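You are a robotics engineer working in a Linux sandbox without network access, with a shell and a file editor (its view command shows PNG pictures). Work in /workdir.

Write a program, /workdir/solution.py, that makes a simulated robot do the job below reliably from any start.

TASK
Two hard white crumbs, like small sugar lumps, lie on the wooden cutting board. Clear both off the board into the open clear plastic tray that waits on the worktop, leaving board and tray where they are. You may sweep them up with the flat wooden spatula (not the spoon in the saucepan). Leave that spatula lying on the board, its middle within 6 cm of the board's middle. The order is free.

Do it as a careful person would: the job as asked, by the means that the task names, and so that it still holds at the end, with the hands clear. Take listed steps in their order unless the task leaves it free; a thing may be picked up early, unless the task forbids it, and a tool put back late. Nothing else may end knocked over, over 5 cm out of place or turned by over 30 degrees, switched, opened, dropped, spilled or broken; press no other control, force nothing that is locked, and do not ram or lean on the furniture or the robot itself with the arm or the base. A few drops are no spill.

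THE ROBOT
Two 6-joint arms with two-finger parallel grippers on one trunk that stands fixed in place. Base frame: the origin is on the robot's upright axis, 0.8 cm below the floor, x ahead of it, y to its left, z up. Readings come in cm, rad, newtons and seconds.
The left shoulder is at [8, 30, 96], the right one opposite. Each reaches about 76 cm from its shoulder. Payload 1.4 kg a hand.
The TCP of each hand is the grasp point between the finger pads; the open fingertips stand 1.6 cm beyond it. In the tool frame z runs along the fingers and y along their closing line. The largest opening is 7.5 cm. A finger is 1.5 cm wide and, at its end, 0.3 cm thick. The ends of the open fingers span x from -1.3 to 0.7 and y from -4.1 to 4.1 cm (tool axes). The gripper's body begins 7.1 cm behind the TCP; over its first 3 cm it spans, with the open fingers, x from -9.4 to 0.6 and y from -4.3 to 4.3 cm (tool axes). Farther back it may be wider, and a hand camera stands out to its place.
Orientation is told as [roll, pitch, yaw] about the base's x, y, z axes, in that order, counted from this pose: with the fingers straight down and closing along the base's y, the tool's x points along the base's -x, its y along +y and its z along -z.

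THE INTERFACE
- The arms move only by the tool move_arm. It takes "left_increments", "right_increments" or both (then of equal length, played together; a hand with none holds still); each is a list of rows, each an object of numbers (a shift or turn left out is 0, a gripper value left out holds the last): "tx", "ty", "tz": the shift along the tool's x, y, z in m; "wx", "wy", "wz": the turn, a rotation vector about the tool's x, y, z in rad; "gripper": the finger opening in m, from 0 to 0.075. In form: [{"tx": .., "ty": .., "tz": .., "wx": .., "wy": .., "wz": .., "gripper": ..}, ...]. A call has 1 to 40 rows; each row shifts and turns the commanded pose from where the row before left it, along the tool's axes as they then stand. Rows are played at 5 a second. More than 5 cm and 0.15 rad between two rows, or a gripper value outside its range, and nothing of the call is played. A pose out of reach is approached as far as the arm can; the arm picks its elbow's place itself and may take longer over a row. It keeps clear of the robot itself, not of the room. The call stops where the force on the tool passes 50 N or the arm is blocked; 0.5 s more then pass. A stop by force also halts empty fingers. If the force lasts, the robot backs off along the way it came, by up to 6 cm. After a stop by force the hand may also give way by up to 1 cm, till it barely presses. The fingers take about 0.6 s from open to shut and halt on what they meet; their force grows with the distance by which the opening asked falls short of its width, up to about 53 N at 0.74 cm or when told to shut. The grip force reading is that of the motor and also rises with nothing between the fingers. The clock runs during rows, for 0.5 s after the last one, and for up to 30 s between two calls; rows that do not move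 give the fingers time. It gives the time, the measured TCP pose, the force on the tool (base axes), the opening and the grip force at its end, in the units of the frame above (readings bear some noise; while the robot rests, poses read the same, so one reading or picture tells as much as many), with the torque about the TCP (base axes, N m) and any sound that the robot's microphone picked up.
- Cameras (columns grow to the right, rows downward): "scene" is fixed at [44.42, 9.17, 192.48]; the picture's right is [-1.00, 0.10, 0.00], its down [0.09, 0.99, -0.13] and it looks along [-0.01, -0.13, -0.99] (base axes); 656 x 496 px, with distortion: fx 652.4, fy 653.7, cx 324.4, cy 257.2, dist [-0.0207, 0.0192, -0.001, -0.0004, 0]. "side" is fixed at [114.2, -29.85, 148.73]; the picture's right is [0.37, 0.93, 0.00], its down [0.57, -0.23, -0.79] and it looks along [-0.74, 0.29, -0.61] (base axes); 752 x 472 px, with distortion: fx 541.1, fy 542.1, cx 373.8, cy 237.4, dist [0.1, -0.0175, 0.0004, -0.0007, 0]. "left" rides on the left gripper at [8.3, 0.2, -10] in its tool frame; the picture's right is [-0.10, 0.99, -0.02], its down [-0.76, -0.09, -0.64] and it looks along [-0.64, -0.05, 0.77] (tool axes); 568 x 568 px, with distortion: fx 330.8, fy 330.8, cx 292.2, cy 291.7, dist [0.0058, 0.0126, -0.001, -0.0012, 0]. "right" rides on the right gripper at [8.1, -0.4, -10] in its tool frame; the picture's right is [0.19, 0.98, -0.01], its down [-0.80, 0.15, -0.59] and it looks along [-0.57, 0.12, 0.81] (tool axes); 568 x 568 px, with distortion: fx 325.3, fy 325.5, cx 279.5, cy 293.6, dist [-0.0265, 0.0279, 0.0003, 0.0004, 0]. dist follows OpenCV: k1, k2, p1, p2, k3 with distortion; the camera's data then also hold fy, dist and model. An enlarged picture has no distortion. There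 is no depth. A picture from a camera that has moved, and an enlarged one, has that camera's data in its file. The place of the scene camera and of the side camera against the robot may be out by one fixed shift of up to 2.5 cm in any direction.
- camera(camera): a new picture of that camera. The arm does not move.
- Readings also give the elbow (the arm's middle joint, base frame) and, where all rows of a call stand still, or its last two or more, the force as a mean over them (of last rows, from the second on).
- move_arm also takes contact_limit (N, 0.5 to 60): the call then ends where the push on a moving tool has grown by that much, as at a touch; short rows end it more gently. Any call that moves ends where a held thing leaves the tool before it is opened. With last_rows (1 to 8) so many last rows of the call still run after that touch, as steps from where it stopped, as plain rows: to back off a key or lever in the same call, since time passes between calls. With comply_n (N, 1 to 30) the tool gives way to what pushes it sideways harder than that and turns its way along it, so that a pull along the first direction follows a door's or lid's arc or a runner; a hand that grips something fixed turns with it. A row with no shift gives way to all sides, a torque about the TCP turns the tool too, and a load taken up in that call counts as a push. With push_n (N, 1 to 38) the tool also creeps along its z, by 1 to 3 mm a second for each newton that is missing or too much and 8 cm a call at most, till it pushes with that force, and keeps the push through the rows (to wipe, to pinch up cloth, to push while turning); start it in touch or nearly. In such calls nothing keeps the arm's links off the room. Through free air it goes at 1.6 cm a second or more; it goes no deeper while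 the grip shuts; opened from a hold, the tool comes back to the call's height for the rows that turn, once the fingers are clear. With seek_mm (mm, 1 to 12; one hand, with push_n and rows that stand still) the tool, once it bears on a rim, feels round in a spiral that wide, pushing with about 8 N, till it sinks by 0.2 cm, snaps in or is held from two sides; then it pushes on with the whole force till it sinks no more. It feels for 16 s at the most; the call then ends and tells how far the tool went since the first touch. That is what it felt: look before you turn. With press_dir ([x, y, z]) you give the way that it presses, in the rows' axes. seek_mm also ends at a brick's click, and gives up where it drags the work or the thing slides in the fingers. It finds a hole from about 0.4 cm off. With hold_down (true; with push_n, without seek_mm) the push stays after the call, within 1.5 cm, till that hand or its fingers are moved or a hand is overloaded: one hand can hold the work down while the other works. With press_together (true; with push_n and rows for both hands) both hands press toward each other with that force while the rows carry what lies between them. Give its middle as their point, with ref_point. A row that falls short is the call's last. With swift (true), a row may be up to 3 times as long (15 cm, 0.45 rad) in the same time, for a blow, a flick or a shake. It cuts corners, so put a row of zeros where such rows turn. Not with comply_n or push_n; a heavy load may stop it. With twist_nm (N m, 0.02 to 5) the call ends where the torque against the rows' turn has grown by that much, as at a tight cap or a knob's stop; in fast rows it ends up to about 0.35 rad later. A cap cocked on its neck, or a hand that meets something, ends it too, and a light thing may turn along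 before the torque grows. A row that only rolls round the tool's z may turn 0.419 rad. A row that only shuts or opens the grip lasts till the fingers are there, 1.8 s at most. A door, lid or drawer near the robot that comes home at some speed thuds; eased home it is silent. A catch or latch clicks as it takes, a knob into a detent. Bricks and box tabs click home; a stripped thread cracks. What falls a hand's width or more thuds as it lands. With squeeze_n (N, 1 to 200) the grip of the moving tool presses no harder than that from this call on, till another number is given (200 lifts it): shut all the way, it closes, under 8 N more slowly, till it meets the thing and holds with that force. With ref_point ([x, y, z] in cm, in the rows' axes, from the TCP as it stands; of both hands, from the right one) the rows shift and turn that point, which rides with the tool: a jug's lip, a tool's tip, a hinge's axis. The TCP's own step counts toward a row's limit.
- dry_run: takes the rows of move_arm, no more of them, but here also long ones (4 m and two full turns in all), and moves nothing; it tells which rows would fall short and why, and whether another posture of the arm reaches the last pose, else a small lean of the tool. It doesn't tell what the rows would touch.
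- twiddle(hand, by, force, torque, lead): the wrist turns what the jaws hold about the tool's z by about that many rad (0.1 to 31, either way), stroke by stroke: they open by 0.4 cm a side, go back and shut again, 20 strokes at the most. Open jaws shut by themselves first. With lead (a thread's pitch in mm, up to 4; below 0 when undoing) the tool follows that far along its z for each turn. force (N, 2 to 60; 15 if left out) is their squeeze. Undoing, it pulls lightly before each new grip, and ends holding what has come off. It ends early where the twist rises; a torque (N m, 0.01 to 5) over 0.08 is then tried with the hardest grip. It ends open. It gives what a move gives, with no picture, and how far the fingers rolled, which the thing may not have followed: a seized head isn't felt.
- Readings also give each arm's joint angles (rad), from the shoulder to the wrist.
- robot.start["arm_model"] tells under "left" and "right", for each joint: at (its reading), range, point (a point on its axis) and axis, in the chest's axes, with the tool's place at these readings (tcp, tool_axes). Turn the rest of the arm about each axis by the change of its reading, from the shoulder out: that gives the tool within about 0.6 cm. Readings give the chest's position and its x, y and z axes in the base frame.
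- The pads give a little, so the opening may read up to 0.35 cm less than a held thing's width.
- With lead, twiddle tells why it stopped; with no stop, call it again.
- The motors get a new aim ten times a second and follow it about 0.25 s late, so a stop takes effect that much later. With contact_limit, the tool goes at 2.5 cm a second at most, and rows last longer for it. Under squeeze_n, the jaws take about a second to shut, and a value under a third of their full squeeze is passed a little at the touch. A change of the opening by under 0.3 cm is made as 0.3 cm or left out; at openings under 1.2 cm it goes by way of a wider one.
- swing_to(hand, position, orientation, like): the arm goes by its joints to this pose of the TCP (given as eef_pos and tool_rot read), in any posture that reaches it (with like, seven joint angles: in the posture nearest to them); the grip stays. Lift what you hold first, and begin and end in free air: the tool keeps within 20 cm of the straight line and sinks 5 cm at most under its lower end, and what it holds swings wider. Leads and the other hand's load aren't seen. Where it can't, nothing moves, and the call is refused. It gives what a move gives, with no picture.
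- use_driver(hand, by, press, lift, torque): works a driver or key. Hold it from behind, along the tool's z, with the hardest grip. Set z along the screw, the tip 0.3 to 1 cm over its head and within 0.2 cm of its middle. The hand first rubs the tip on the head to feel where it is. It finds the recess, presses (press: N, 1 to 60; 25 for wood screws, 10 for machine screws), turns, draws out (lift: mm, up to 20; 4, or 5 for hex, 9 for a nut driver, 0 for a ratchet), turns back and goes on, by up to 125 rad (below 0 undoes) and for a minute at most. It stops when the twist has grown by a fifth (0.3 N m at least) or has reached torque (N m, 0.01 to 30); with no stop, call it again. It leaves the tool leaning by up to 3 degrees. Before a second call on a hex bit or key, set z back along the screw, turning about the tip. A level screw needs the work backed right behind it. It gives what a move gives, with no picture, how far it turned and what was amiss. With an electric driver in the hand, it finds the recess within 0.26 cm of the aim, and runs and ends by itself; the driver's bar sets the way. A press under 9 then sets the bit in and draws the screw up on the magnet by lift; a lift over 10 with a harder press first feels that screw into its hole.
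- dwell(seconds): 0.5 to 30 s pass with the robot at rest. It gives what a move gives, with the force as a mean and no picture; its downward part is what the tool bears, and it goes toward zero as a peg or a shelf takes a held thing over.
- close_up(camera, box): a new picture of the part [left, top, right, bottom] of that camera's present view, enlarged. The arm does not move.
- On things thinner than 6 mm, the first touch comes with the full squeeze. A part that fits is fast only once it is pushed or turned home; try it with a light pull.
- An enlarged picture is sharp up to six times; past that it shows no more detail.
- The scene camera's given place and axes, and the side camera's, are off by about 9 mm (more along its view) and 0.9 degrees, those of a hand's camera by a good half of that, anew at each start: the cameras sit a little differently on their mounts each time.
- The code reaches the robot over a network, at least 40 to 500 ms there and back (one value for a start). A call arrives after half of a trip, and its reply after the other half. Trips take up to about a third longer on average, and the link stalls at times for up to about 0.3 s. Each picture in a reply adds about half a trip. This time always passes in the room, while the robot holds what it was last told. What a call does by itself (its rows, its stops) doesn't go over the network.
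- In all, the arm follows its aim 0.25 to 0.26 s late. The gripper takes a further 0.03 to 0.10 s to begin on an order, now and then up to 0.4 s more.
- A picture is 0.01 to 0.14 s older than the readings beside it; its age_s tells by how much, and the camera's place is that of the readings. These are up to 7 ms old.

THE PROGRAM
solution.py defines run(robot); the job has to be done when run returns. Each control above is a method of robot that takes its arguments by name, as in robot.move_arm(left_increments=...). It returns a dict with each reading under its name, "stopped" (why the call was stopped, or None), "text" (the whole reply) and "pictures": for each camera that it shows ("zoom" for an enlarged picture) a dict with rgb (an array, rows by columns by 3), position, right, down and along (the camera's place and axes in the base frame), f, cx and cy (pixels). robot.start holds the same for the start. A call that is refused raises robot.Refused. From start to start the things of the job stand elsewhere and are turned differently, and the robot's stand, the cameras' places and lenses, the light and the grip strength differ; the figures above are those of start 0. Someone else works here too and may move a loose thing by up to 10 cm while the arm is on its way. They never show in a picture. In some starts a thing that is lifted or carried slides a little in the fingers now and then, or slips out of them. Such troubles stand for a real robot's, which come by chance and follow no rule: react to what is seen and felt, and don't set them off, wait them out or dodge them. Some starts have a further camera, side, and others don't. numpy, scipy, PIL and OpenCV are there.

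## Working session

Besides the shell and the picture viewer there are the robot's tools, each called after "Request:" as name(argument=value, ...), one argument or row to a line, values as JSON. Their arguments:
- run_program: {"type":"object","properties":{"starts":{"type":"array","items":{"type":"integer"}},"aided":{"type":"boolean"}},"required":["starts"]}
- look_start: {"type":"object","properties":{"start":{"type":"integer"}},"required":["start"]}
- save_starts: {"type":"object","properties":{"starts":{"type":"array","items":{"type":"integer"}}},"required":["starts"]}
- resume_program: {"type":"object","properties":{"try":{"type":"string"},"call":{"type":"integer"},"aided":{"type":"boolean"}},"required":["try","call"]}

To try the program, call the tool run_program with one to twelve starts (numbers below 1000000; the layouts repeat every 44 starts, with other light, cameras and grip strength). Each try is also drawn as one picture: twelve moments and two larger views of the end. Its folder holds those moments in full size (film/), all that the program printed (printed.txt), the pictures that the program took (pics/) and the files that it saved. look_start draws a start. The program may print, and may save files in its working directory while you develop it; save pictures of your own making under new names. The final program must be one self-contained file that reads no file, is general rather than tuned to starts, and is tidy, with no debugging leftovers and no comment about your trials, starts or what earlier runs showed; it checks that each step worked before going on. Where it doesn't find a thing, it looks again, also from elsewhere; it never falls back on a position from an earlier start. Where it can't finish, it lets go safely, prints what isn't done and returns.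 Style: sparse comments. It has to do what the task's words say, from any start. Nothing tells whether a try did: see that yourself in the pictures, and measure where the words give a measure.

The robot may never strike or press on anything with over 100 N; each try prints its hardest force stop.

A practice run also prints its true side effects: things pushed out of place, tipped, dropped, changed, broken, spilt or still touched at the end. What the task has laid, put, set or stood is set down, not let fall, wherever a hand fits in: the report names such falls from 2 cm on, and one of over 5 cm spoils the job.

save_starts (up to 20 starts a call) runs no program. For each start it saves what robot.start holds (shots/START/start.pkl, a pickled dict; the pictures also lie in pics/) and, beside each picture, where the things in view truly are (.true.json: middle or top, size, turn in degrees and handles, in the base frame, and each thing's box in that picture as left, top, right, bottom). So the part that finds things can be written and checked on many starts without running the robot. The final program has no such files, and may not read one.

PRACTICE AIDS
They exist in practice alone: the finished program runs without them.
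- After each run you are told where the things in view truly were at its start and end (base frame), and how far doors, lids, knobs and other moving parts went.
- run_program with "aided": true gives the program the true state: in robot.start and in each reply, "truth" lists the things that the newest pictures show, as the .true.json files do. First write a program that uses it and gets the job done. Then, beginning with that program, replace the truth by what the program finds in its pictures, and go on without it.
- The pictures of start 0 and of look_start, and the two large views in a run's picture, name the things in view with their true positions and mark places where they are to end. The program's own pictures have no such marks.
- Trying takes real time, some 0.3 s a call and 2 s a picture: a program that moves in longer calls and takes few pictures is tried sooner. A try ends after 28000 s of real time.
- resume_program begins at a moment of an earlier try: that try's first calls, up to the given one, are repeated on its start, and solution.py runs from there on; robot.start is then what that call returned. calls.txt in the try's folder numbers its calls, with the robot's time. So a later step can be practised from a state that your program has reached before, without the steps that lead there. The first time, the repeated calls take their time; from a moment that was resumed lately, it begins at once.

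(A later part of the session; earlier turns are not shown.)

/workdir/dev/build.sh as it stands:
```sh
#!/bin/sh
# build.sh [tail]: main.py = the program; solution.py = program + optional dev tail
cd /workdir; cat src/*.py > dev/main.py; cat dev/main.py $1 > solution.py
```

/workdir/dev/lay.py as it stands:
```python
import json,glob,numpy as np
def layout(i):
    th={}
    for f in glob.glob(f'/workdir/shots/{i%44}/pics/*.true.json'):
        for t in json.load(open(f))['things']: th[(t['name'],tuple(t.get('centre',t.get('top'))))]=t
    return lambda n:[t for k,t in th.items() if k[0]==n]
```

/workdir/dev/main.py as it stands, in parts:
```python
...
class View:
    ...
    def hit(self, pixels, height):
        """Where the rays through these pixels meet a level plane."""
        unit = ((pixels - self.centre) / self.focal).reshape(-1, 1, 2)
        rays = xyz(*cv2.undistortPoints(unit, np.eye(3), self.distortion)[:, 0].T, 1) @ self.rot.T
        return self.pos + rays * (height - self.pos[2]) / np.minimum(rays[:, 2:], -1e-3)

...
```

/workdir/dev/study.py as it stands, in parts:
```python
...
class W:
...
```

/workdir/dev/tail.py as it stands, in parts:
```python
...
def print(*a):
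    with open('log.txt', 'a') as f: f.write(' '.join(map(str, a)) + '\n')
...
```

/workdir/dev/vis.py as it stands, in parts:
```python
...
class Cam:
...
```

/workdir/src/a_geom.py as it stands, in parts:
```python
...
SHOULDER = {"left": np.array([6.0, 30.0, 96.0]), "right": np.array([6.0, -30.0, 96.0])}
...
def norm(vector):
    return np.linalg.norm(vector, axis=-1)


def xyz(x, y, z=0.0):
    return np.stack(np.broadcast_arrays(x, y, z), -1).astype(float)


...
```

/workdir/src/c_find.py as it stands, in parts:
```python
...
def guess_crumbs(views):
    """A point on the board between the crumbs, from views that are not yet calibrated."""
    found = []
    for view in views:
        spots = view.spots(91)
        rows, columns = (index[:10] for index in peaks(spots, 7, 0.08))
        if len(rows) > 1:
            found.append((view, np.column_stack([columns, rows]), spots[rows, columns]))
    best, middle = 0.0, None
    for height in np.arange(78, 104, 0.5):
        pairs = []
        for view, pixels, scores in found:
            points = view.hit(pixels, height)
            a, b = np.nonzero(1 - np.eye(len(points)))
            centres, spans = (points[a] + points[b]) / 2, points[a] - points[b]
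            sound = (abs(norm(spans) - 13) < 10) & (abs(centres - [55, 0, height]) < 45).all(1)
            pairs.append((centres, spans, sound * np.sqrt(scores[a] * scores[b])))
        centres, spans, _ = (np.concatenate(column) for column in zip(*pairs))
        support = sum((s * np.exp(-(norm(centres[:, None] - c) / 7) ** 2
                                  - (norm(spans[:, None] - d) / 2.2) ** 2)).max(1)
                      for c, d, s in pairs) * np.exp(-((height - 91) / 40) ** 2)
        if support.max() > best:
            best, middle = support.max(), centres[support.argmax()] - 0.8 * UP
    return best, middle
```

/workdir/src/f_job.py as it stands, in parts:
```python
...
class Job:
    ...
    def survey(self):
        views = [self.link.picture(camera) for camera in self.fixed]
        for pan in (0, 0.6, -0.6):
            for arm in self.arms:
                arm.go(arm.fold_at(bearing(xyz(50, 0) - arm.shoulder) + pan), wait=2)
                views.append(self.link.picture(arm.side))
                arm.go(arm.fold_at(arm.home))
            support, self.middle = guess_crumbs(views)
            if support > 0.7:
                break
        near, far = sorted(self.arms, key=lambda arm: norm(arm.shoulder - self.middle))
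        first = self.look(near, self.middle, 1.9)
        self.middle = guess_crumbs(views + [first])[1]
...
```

```bash
cd /workdir/dev; wc -l ../src/*; python3 - <<'E'
from study import *
for i in range(44):
    w=W(i); m=np.mean(w.cubes,0); s=pickle.load(open(f'../shots/{i}/start.pkl','rb')); c=Cam(s['pictures']['scene']); d=c.R@[0,.12,1]; h=c.pos+d*(91-c.pos[2])/d[2]
    print(i,m[:2].round(),[int(np.linalg.norm(m-BASE[k])) for k in BASE],'aim',h[:2].round(),end=' | ' if i%3<2 else '\n')
E
```

```text
  168 ../src/a_geom.py
  247 ../src/b_view.py
  206 ../src/c_find.py
  204 ../src/d_move.py
   99 ../src/f_job.py
   16 ../src/g_run.py
  940 total
0 [60. -5.] [64, 60] aim [44.  8.] | 1 [58. -4.] [62, 58] aim [53. -3.] | 2 [76. 20.] [70, 85] aim [57. 20.]
3 [17. 84.] [55, 114] aim [28. 57.] | 4 [ 67. -17.] [77, 62] aim [ 55. -17.] | 5 [ 72. -13.] [79, 68] aim [51.  1.]
6 [64.  1.] [65, 66] aim [55. 10.] | 7 [61. -5.] [66, 60] aim [ 62. -13.] | 8 [ 55. -19.] [69, 50] aim [ 45. -11.]
9 [72. -0.] [72, 72] aim [50. -1.] | 10 [ 59. -11.] [68, 57] aim [51. -7.] | 11 [ 55. -17.] [68, 51] aim [ 49. -18.]
12 [ 64. -18.] [75, 59] aim [ 56. -20.] | 13 [ 42. -73.] [108, 55] aim [ 48. -50.] | 14 [59.  1.] [60, 62] aim [55. -4.]
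15 [64.  5.] [63, 68] aim [43. -2.] | 16 [69. 20.] [64, 81] aim [64. 15.] | 17 [29. 76.] [51, 108] aim [34. 51.]
18 [57. -7.] [63, 56] aim [49. -6.] | 19 [ 62. -15.] [71, 57] aim [ 60. -15.] | 20 [ 60. -20.] [74, 56] aim [ 57. -19.]
21 [ 65. -14.] [73, 61] aim [ 53. -16.] | 22 [61. 54.] [60, 100] aim [46. 31.] | 23 [ 62. -14.] [71, 58] aim [ 41. -13.]
24 [71. -8.] [74, 68] aim [48. -9.] | 25 [58.  1.] [59, 60] aim [34.  3.] | 26 [ 58. -16.] [69, 54] aim [ 56. -13.]
27 [ 56. -15.] [67, 52] aim [ 45. -13.] | 28 [ 69. -38.] [93, 63] aim [ 63. -36.] | 29 [58. 44.] [53, 90] aim [46. 35.]
30 [62. -6.] [66, 60] aim [ 47. -14.] | 31 [18. 80.] [51, 110] aim [22. 48.] | 32 [68. -2.] [69, 67] aim [46.  4.]
33 [60.  4.] [60, 64] aim [43. -1.] | 34 [ 59. -10.] [66, 57] aim [57. -6.] | 35 [67.  5.] [66, 70] aim [30. -7.]
36 [ 59. -12.] [68, 57] aim [ 57. -15.] | 37 [62. -2.] [64, 62] aim [37. -1.] | 38 [63. -7.] [67, 61] aim [55. -5.]
39 [71. 11.] [67, 76] aim [63. 10.] | 40 [60.  4.] [60, 63] aim [40. -1.] | 41 [66. -5.] [69, 65] aim [ 57. -13.]
42 [59.  0.] [62, 62] aim [54.  1.] | 43 [ 14. -82.] [111, 52] aim [  6. -63.] | 
```

```bash
cd /workdir/src; python3 - <<'E'
s=open('c_find.py').read()
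s=s.replace("""            sound = (abs(norm(spans) - 13) < 10) & (abs(centres - [55, 0, height]) < 45).all(1)
""","""            away = np.min([norm(centres - shoulder) for shoulder in SHOULDER.values()], 0)
            sound = (abs(norm(spans) - 13) < 10) & (abs(away - 58) < 30)
""")
open('c_find.py','w').write(s)
s=open('f_job.py').read()
s=s.replace("""        for pan in (0,""","""        watched = views[0].hit(views[0].centre + views[0].focal * [0, 0.15], SHOULDER["left"][2] - 6)[0]
        for pan in (0,""").replace("xyz(50, 0) - arm","watched - arm")
open('f_job.py','w').write(s)
E
../dev/build.sh dev/tail.py
```

```text
(no output)
```

Request:
run_program(
  starts=[179,185,212],
  aided=true,
)

```text
start 179: the program ran to its end; ended at 130 s after 46 calls; force stops 0; side effects: none; picture: runs/009_start179/film.png
truly, at the start (base frame, cm): sugar cube middle [17.3, 89.2, 96.4], turned -1.0 degrees; food box middle [-2.1, 76.5, 96.5], turned 95.0 degrees; sugar cube middle [17.1, 78.8, 96.4], turned -1.0 degrees; wooden spatula middle [30.9, 54.9, 94.0], turned -21.0 degrees; board top [28.6, 83.7, 95.7], turned -1.0 degrees; cloth drawer middle [25.3, 67.8, 79.4], slid to 0.0 (shut 0.0, open 39.6)
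truly, at the end (base frame, cm): sugar cube middle [17.3, 89.2, 96.4], turned -1.0 degrees; food box middle [-2.1, 76.5, 96.5], turned 95.0 degrees; sugar cube middle [17.1, 78.8, 96.4], turned -1.0 degrees; wooden spatula middle [30.9, 54.9, 94.0], turned -21.0 degrees; board top [28.6, 83.7, 95.7], turned -1.0 degrees
truly, parts that move: cloth drawer slides from 0 (shut) to 396 (open) mm: 0 at the start, 0 to 0 on the way, 0 at the end; front right ring knob turns from 0 (shut) to 160 (open) degrees: 0 at the start, 0 to 0 on the way, 0 at the end; front left ring knob turns from 0 (shut) to 160 (open) degrees: 0 at the start, 0 to 0 on the way, 0 at the end; back left ring knob turns from 0 (shut) to 160 (open) degrees: 0 at the start, 0 to 0 on the way, 0 at the end; back right ring knob turns from 0 (shut) to 160 (open) degrees: 0 at the start, 0 to 0 on the way, 0 at the end; dial turns from 0 (shut) to 355 (open) degrees: 0 at the start, 0 to 0 on the way, 0 at the end; utensil drawer slides from 0 (shut) to 396 (open) mm: 0 at the start, 0 to 0 on the way, 0 at the end

start 185: the program ran to its end; ended at 138 s after 52 calls; force stops 0; side effects: none; picture: runs/009_start185/film.png
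truly, at the start (base frame, cm): sugar cube middle [77.1, -1.2, 98.6], turned -101.0 degrees; food box middle [78.1, 21.9, 98.9], turned 13.0 degrees; sugar cube middle [66.8, 0.8, 98.6], turned -101.0 degrees; wooden spatula middle [51.8, 1.9, 96.3], turned 99.0 degrees; board top [69.8, -11.5, 98.0], turned -101.0 degrees; small burner cap middle [58.8, 49.1, 98.2], turned -96.0 degrees; front right ring knob middle [56.9, 34.2, 97.6], turned to 0.0 degrees (shut 0.0, open 160.0); small burner crown middle [58.8, 49.1, 97.3], turned -96.0 degrees; cloth drawer middle [55.6, -6.8, 81.5], slid to 0.0 (shut 0.0, open 40.0); front left ring knob middle [63.1, 33.5, 97.6], turned to 0.0 degrees (shut 0.0, open 160.0); wooden board middle [69.8, -11.5, 96.8], turned -101.0 degrees; utensil drawer middle [59.7, 32.2, 81.5], slid to 0.0 (shut 0.0, open 40.0); wooden spoon middle [60.3, 69.0, 109.6], turned 46.0 degrees
truly, at the end (base frame, cm): sugar cube middle [77.1, -1.2, 98.6], turned -101.0 degrees; food box middle [78.1, 21.9, 98.9], turned 13.0 degrees; sugar cube middle [66.8, 0.8, 98.6], turned -101.0 degrees; wooden spatula middle [51.8, 1.9, 96.3], turned 99.0 degrees; board top [69.8, -11.5, 98.0], turned -101.0 degrees; front right ring knob middle [56.9, 34.2, 97.6], turned to 0.0 degrees (shut 0.0, open 160.0); small burner cap middle [58.8, 49.1, 98.2], turned -96.0 degrees; small burner crown middle [58.8, 49.1, 97.3], turned -96.0 degrees
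truly, parts that move: front right ring knob turns from 0 (shut) to 160 (open) degrees: 0 at the start, 0 to 0 on the way, 0 at the end; cloth drawer slides from 0 (shut) to 400 (open) mm: 0 at the start, 0 to 0 on the way, 0 at the end; front left ring knob turns from 0 (shut) to 160 (open) degrees: 0 at the start, 0 to 0 on the way, 0 at the end; utensil drawer slides from 0 (shut) to 400 (open) mm: 0 at the start, 0 to 0 on the way, 0 at the end; dial turns from 0 (shut) to 355 (open) degrees: 0 at the start, 0 to 0 on the way, 0 at the end; back left ring knob turns from 0 (shut) to 160 (open) degrees: 0 at the start, 0 to 0 on the way, 0 at the end; back right ring knob turns from 0 (shut) to 160 (open) degrees: 0 at the start, 0 to 0 on the way, 0 at the end; lighter button slides from 0 (shut) to 4 (open) mm: -0 at the start, -0 to -0 on the way, -0 at the end

start 212: the program ran to its end; ended at 126 s after 52 calls; force stops 0; side effects: none; picture: runs/009_start212/film.png
truly, at the start (base frame, cm): sugar cube middle [64.0, -12.7, 85.9], turned -98.0 degrees; food box middle [66.3, 0.7, 86.1], turned -166.0 degrees; sugar cube middle [54.8, -11.4, 85.9], turned -98.0 degrees; wooden spatula middle [36.2, -18.3, 83.8], turned -97.0 degrees; board top [57.9, -22.2, 85.3], turned -98.0 degrees; small burner cap middle [50.8, 23.3, 85.5], turned -95.0 degrees; small burner crown middle [50.8, 23.3, 84.7], turned -95.0 degrees; front right ring knob middle [49.4, 10.1, 84.9], turned to 0.0 degrees (shut 0.0, open 160.0); wooden board middle [57.9, -22.2, 84.3], turned -98.0 degrees; front left ring knob middle [54.9, 9.7, 84.9], turned to 0.0 degrees (shut 0.0, open 160.0); narrow pan support middle [61.7, 23.4, 85.5], turned -95.0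 degrees; wooden spoon middle [51.9, 41.0, 95.6], turned 47.0 degrees; back left ring knob middle [60.2, 9.2, 84.9], turned to 0.0 degrees (shut 0.0, open 160.0); utensil drawer middle [51.9, 8.4, 70.8], slid to 0.0 (shut 0.0, open 35.4); black saucepan middle [52.8, 38.8, 94.1], turned -91.0 degrees; back right ring knob middle [65.3, 8.8, 84.9], turned to 0.0 degrees (shut 0.0, open 160.0)
truly, at the end (base frame, cm): sugar cube middle [64.0, -12.7, 85.9], turned -98.0 degrees; food box middle [66.3, 0.7, 86.1], turned -166.0 degrees; sugar cube middle [54.8, -11.4, 85.9], turned -98.0 degrees; wooden spatula middle [36.2, -18.3, 83.8], turned -97.0 degrees; board top [57.9, -22.2, 85.3], turned -98.0 degrees; wooden spoon middle [51.9, 41.0, 95.6], turned 47.0 degrees; small burner cap middle [50.8, 23.3, 85.5], turned -95.0 degrees; small burner crown middle [50.8, 23.3, 84.7], turned -95.0 degrees; black saucepan middle [52.8, 38.8, 94.1], turned -91.0 degrees
truly, parts that move: front right ring knob turns from 0 (shut) to 160 (open) degrees: 0 at the start, 0 to 0 on the way, 0 at the end; front left ring knob turns from 0 (shut) to 160 (open) degrees: 0 at the start, 0 to 0 on the way, 0 at the end; back left ring knob turns from 0 (shut) to 160 (open) degrees: 0 at the start, 0 to 0 on the way, 0 at the end; utensil drawer slides from 0 (shut) to 354 (open) mm: 0 at the start, 0 to 0 on the way, 0 at the end; back right ring knob turns from 0 (shut) to 160 (open) degrees: 0 at the start, 0 to 0 on the way, 0 at the end; spice drawer slides from 0 (shut) to 354 (open) mm: 0 at the start, 0 to 0 on the way, 0 at the end; dial turns from 0 (shut) to 355 (open) degrees: 0 at the start, 0 to 0 on the way, 0 at the end; lighter button slides from 0 (shut) to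 4 (open) mm: -0 at the start, -0 to -0 on the way, -0 at the end
```

```bash
cd /workdir/runs; for d in 009_*; do grep -v ' dp ' $d/log.txt | sed 's/  #[0-9]* view//' | tr '\n' ';'; echo; done; grep ' dp ' 009_start185/log.txt | cut -c1-110 | head -14
```

```text
guess (np.float64(1.1850438052402557), array([16.94, 84.96, 95.7 ]));guess (np.float64(1.7389977010029085), array([16.94, 84.96, 95.7 ])); left True 113 play 0.9 rms 0.29 z 95.02; left True 92 play 2.3 rms 0.48 z 94.76; left True 79 play 1.4 rms 0.23 z 95.75; left True 43 play 1.9 rms 0.20 z 95.64; left True 86 play 1.1 rms 0.16 z 95.60; scene True 78 play 0.0 rms 0.32 z 96.56; side True 86 play 0.0 rms 0.21 z 96.45; left False 0 play 0.0 rms 0.00 z 96.45; left True 23 play 0.6 rms 0.19 z 96.45; left True 52 play 1.7 rms 0.19 z 96.45; left False 0 play 0.0 rms 0.00 z 96.45; scene False 0 play 0.0 rms 0.00 z 96.45; side False 0 play 0.0 rms 0.00 z 96.45; scene True 49 play 0.0 rms 0.14 z 96.45; side True 40 play 0.0 rms 0.14 z 96.45;board [ 0.83 -0.02  0.75] 0.6630385576021468 [1.07 1.12];real time 122;
guess (np.float64(1.7835983973271423), array([ 70.09,  -0.31, 100.2 ]));guess (np.float64(2.514159607600447), array([70.45,  0.48, 99.7 ])); right True 105 play 0.9 rms 0.28 z 98.43; right True 99 play 0.8 rms 0.20 z 97.97; right True 75 play 1.0 rms 0.19 z 97.66; right True 63 play 1.0 rms 0.22 z 98.24; right True 82 play 0.7 rms 0.26 z 98.05; scene True 74 play 0.0 rms 0.29 z 98.32; side True 70 play 0.0 rms 0.38 z 98.40; left True 58 play 0.1 rms 0.19 z 98.45; left True 71 play 0.7 rms 0.17 z 98.33; left True 49 play 0.2 rms 0.23 z 98.35; left True 61 play 0.7 rms 0.23 z 98.37; left False 0 play 0.0 rms 0.00 z 98.31; left False 0 play 0.0 rms 0.00 z 98.31; left True 65 play 0.6 rms 0.20 z 98.31; left True 21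 play 0.6 rms 0.11 z 98.31; scene False 0 play 0.0 rms 0.00 z 98.31; side True 16 play 0.0 rms 0.70 z 98.31; scene True 62 play 0.0 rms 0.32 z 98.31; side True 42 play 0.0 rms 0.30 z 98.31;board [-0.73  0.06  0.31] 179.95985115152126 [1.09 1.13];real time 137;
guess (np.float64(1.7106742135149935), array([ 59.58, -12.14,  87.7 ]));guess (np.float64(2.403168474396932), array([ 60.52, -10.75,  87.2 ])); right True 105 play 0.8 rms 0.30 z 82.00; right True 98 play 1.2 rms 0.24 z 84.26; right True 77 play 0.5 rms 0.09 z 84.39; right True 55 play 0.7 rms 0.29 z 84.80; right True 71 play 0.4 rms 0.13 z 84.74; scene True 71 play 0.0 rms 0.15 z 85.15; side True 71 play 0.0 rms 0.28 z 85.31; left True 71 play 0.3 rms 0.24 z 85.52; left True 75 play 1.0 rms 0.18 z 85.87; left True 49 play 2.7 rms 0.31 z 85.95; left True 41 play 0.8 rms 0.16 z 85.91; left False 0 play 0.0 rms 0.00 z 85.89; left True 39 play 1.6 rms 0.24 z 85.89; left True 55 play 2.2 rms 0.25 z 85.89; left False 0 play 0.0 rms 0.00 z 85.89; scene True 42 play 0.0 rms 0.45 z 85.89; side True 29 play 0.0 rms 0.57 z 85.89; scene True 63 play 0.0 rms 0.21 z 85.89; side True 65 play 0.0 rms 0.33 z 85.89;board [-0.62 -1.61  0.59] 178.17119268335813 [1.1  1.09];real time 131;
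  #1 4s l [ 24.17  43.32 119.82] dp [-0.    0.01 -0.25] dq [ 0.2  0.5 -0.1  0.6  0.3  0.3] F [2.5, -0.9, -1.7]
  #3 10s r [ 27.57 -36.62 119.85] dp [-0.   -0.11 -0.22] dq [-0.2 -0.3  0.9 -0.5  0.  -0.2] F [2.7, 0.1, 4.9] 
  #7 14s l [ 24.19  16.68 120.15] dp [-0.02 -0.06  0.08] dq [-0.5  0.  -0.1 -0.1 -0.5 -0.5] F [0.1, 0.7, 0.7] 
  #9 18s l [ 24.3   43.1  120.35] dp [ 0.12 -0.21  0.28] dq [-0.9  0.4 -1.   0.6 -0.4  0. ] F [2.0, -0.1, 3.5]
  #10 21s r [ 24.17 -16.63 120.02] dp [ 0.04 -0.01 -0.06] dq [-0.5 -0.1  0.3 -0.2 -0.6 -0.1] F [-0.3, -0.4, 0.
  #12 24s r [ 27.55 -36.55 119.92] dp [-0.02 -0.04 -0.15] dq [-0.1 -0.1  0.4 -0.1 -0.1 -0.4] F [-1.2, -2.1, -1
  #13 28s r [ 26.38 -20.68 120.04] dp [-0.06 -0.15 -0.03] dq [-0.3 -0.2  0.2  0.1 -0.1 -0.1] F [2.0, -1.1, 3.5
  #14 34s r [ 51.53  -7.89 117.59] dp [-0.25 -0.41  0.38] dq [-0.2 -1.   0.6  0.   0.4  0.1] F [-0.3, -0.2, -0
  #16 41s r [ 49.85  -8.29 114.23] dp [ 0.16 -0.07 -0.65] dq [-0.3  0.9 -0.4  0.7 -0.4  0.4] F [5.6, 2.3, 4.3]
  #18 47s r [ 55.15  -6.46 114.47] dp [-0.07 -0.32  0.13] dq [-0.4 -0.6  0.5  0.  -0.6  0.1] F [1.2, 0.9, 1.8]
  #20 51s r [ 49.98 -16.86 123.73] dp [ 0.05 -0.09 -0.19] dq [-0.1 -0.   0.4 -0.1 -0.  -0.1] F [-1.8, -0.5, -3
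  #22 59s r [ 62.72 -10.86 109.78] dp [-0.25 -0.13  0.43] dq [-0.1 -1.1  1.1 -0.4  0.  -0.5] F [-6.1, -1.1, -1
  #24 63s r [ 49.71 -10.01 123.02] dp [ 0.32 -0.04 -0.36] dq [-0.3  1.3 -1.7  0.9 -0.4 -0.3] F [4.2, 0.5, 2.2]
  #26 70s r [ 26.96 -36.88 119.73] dp [-0.1   0.05  0.07] dq [-0.1  0.  -0.3  0.3 -0.3 -0.2] F [1.5, 1.3, 1.5]
```

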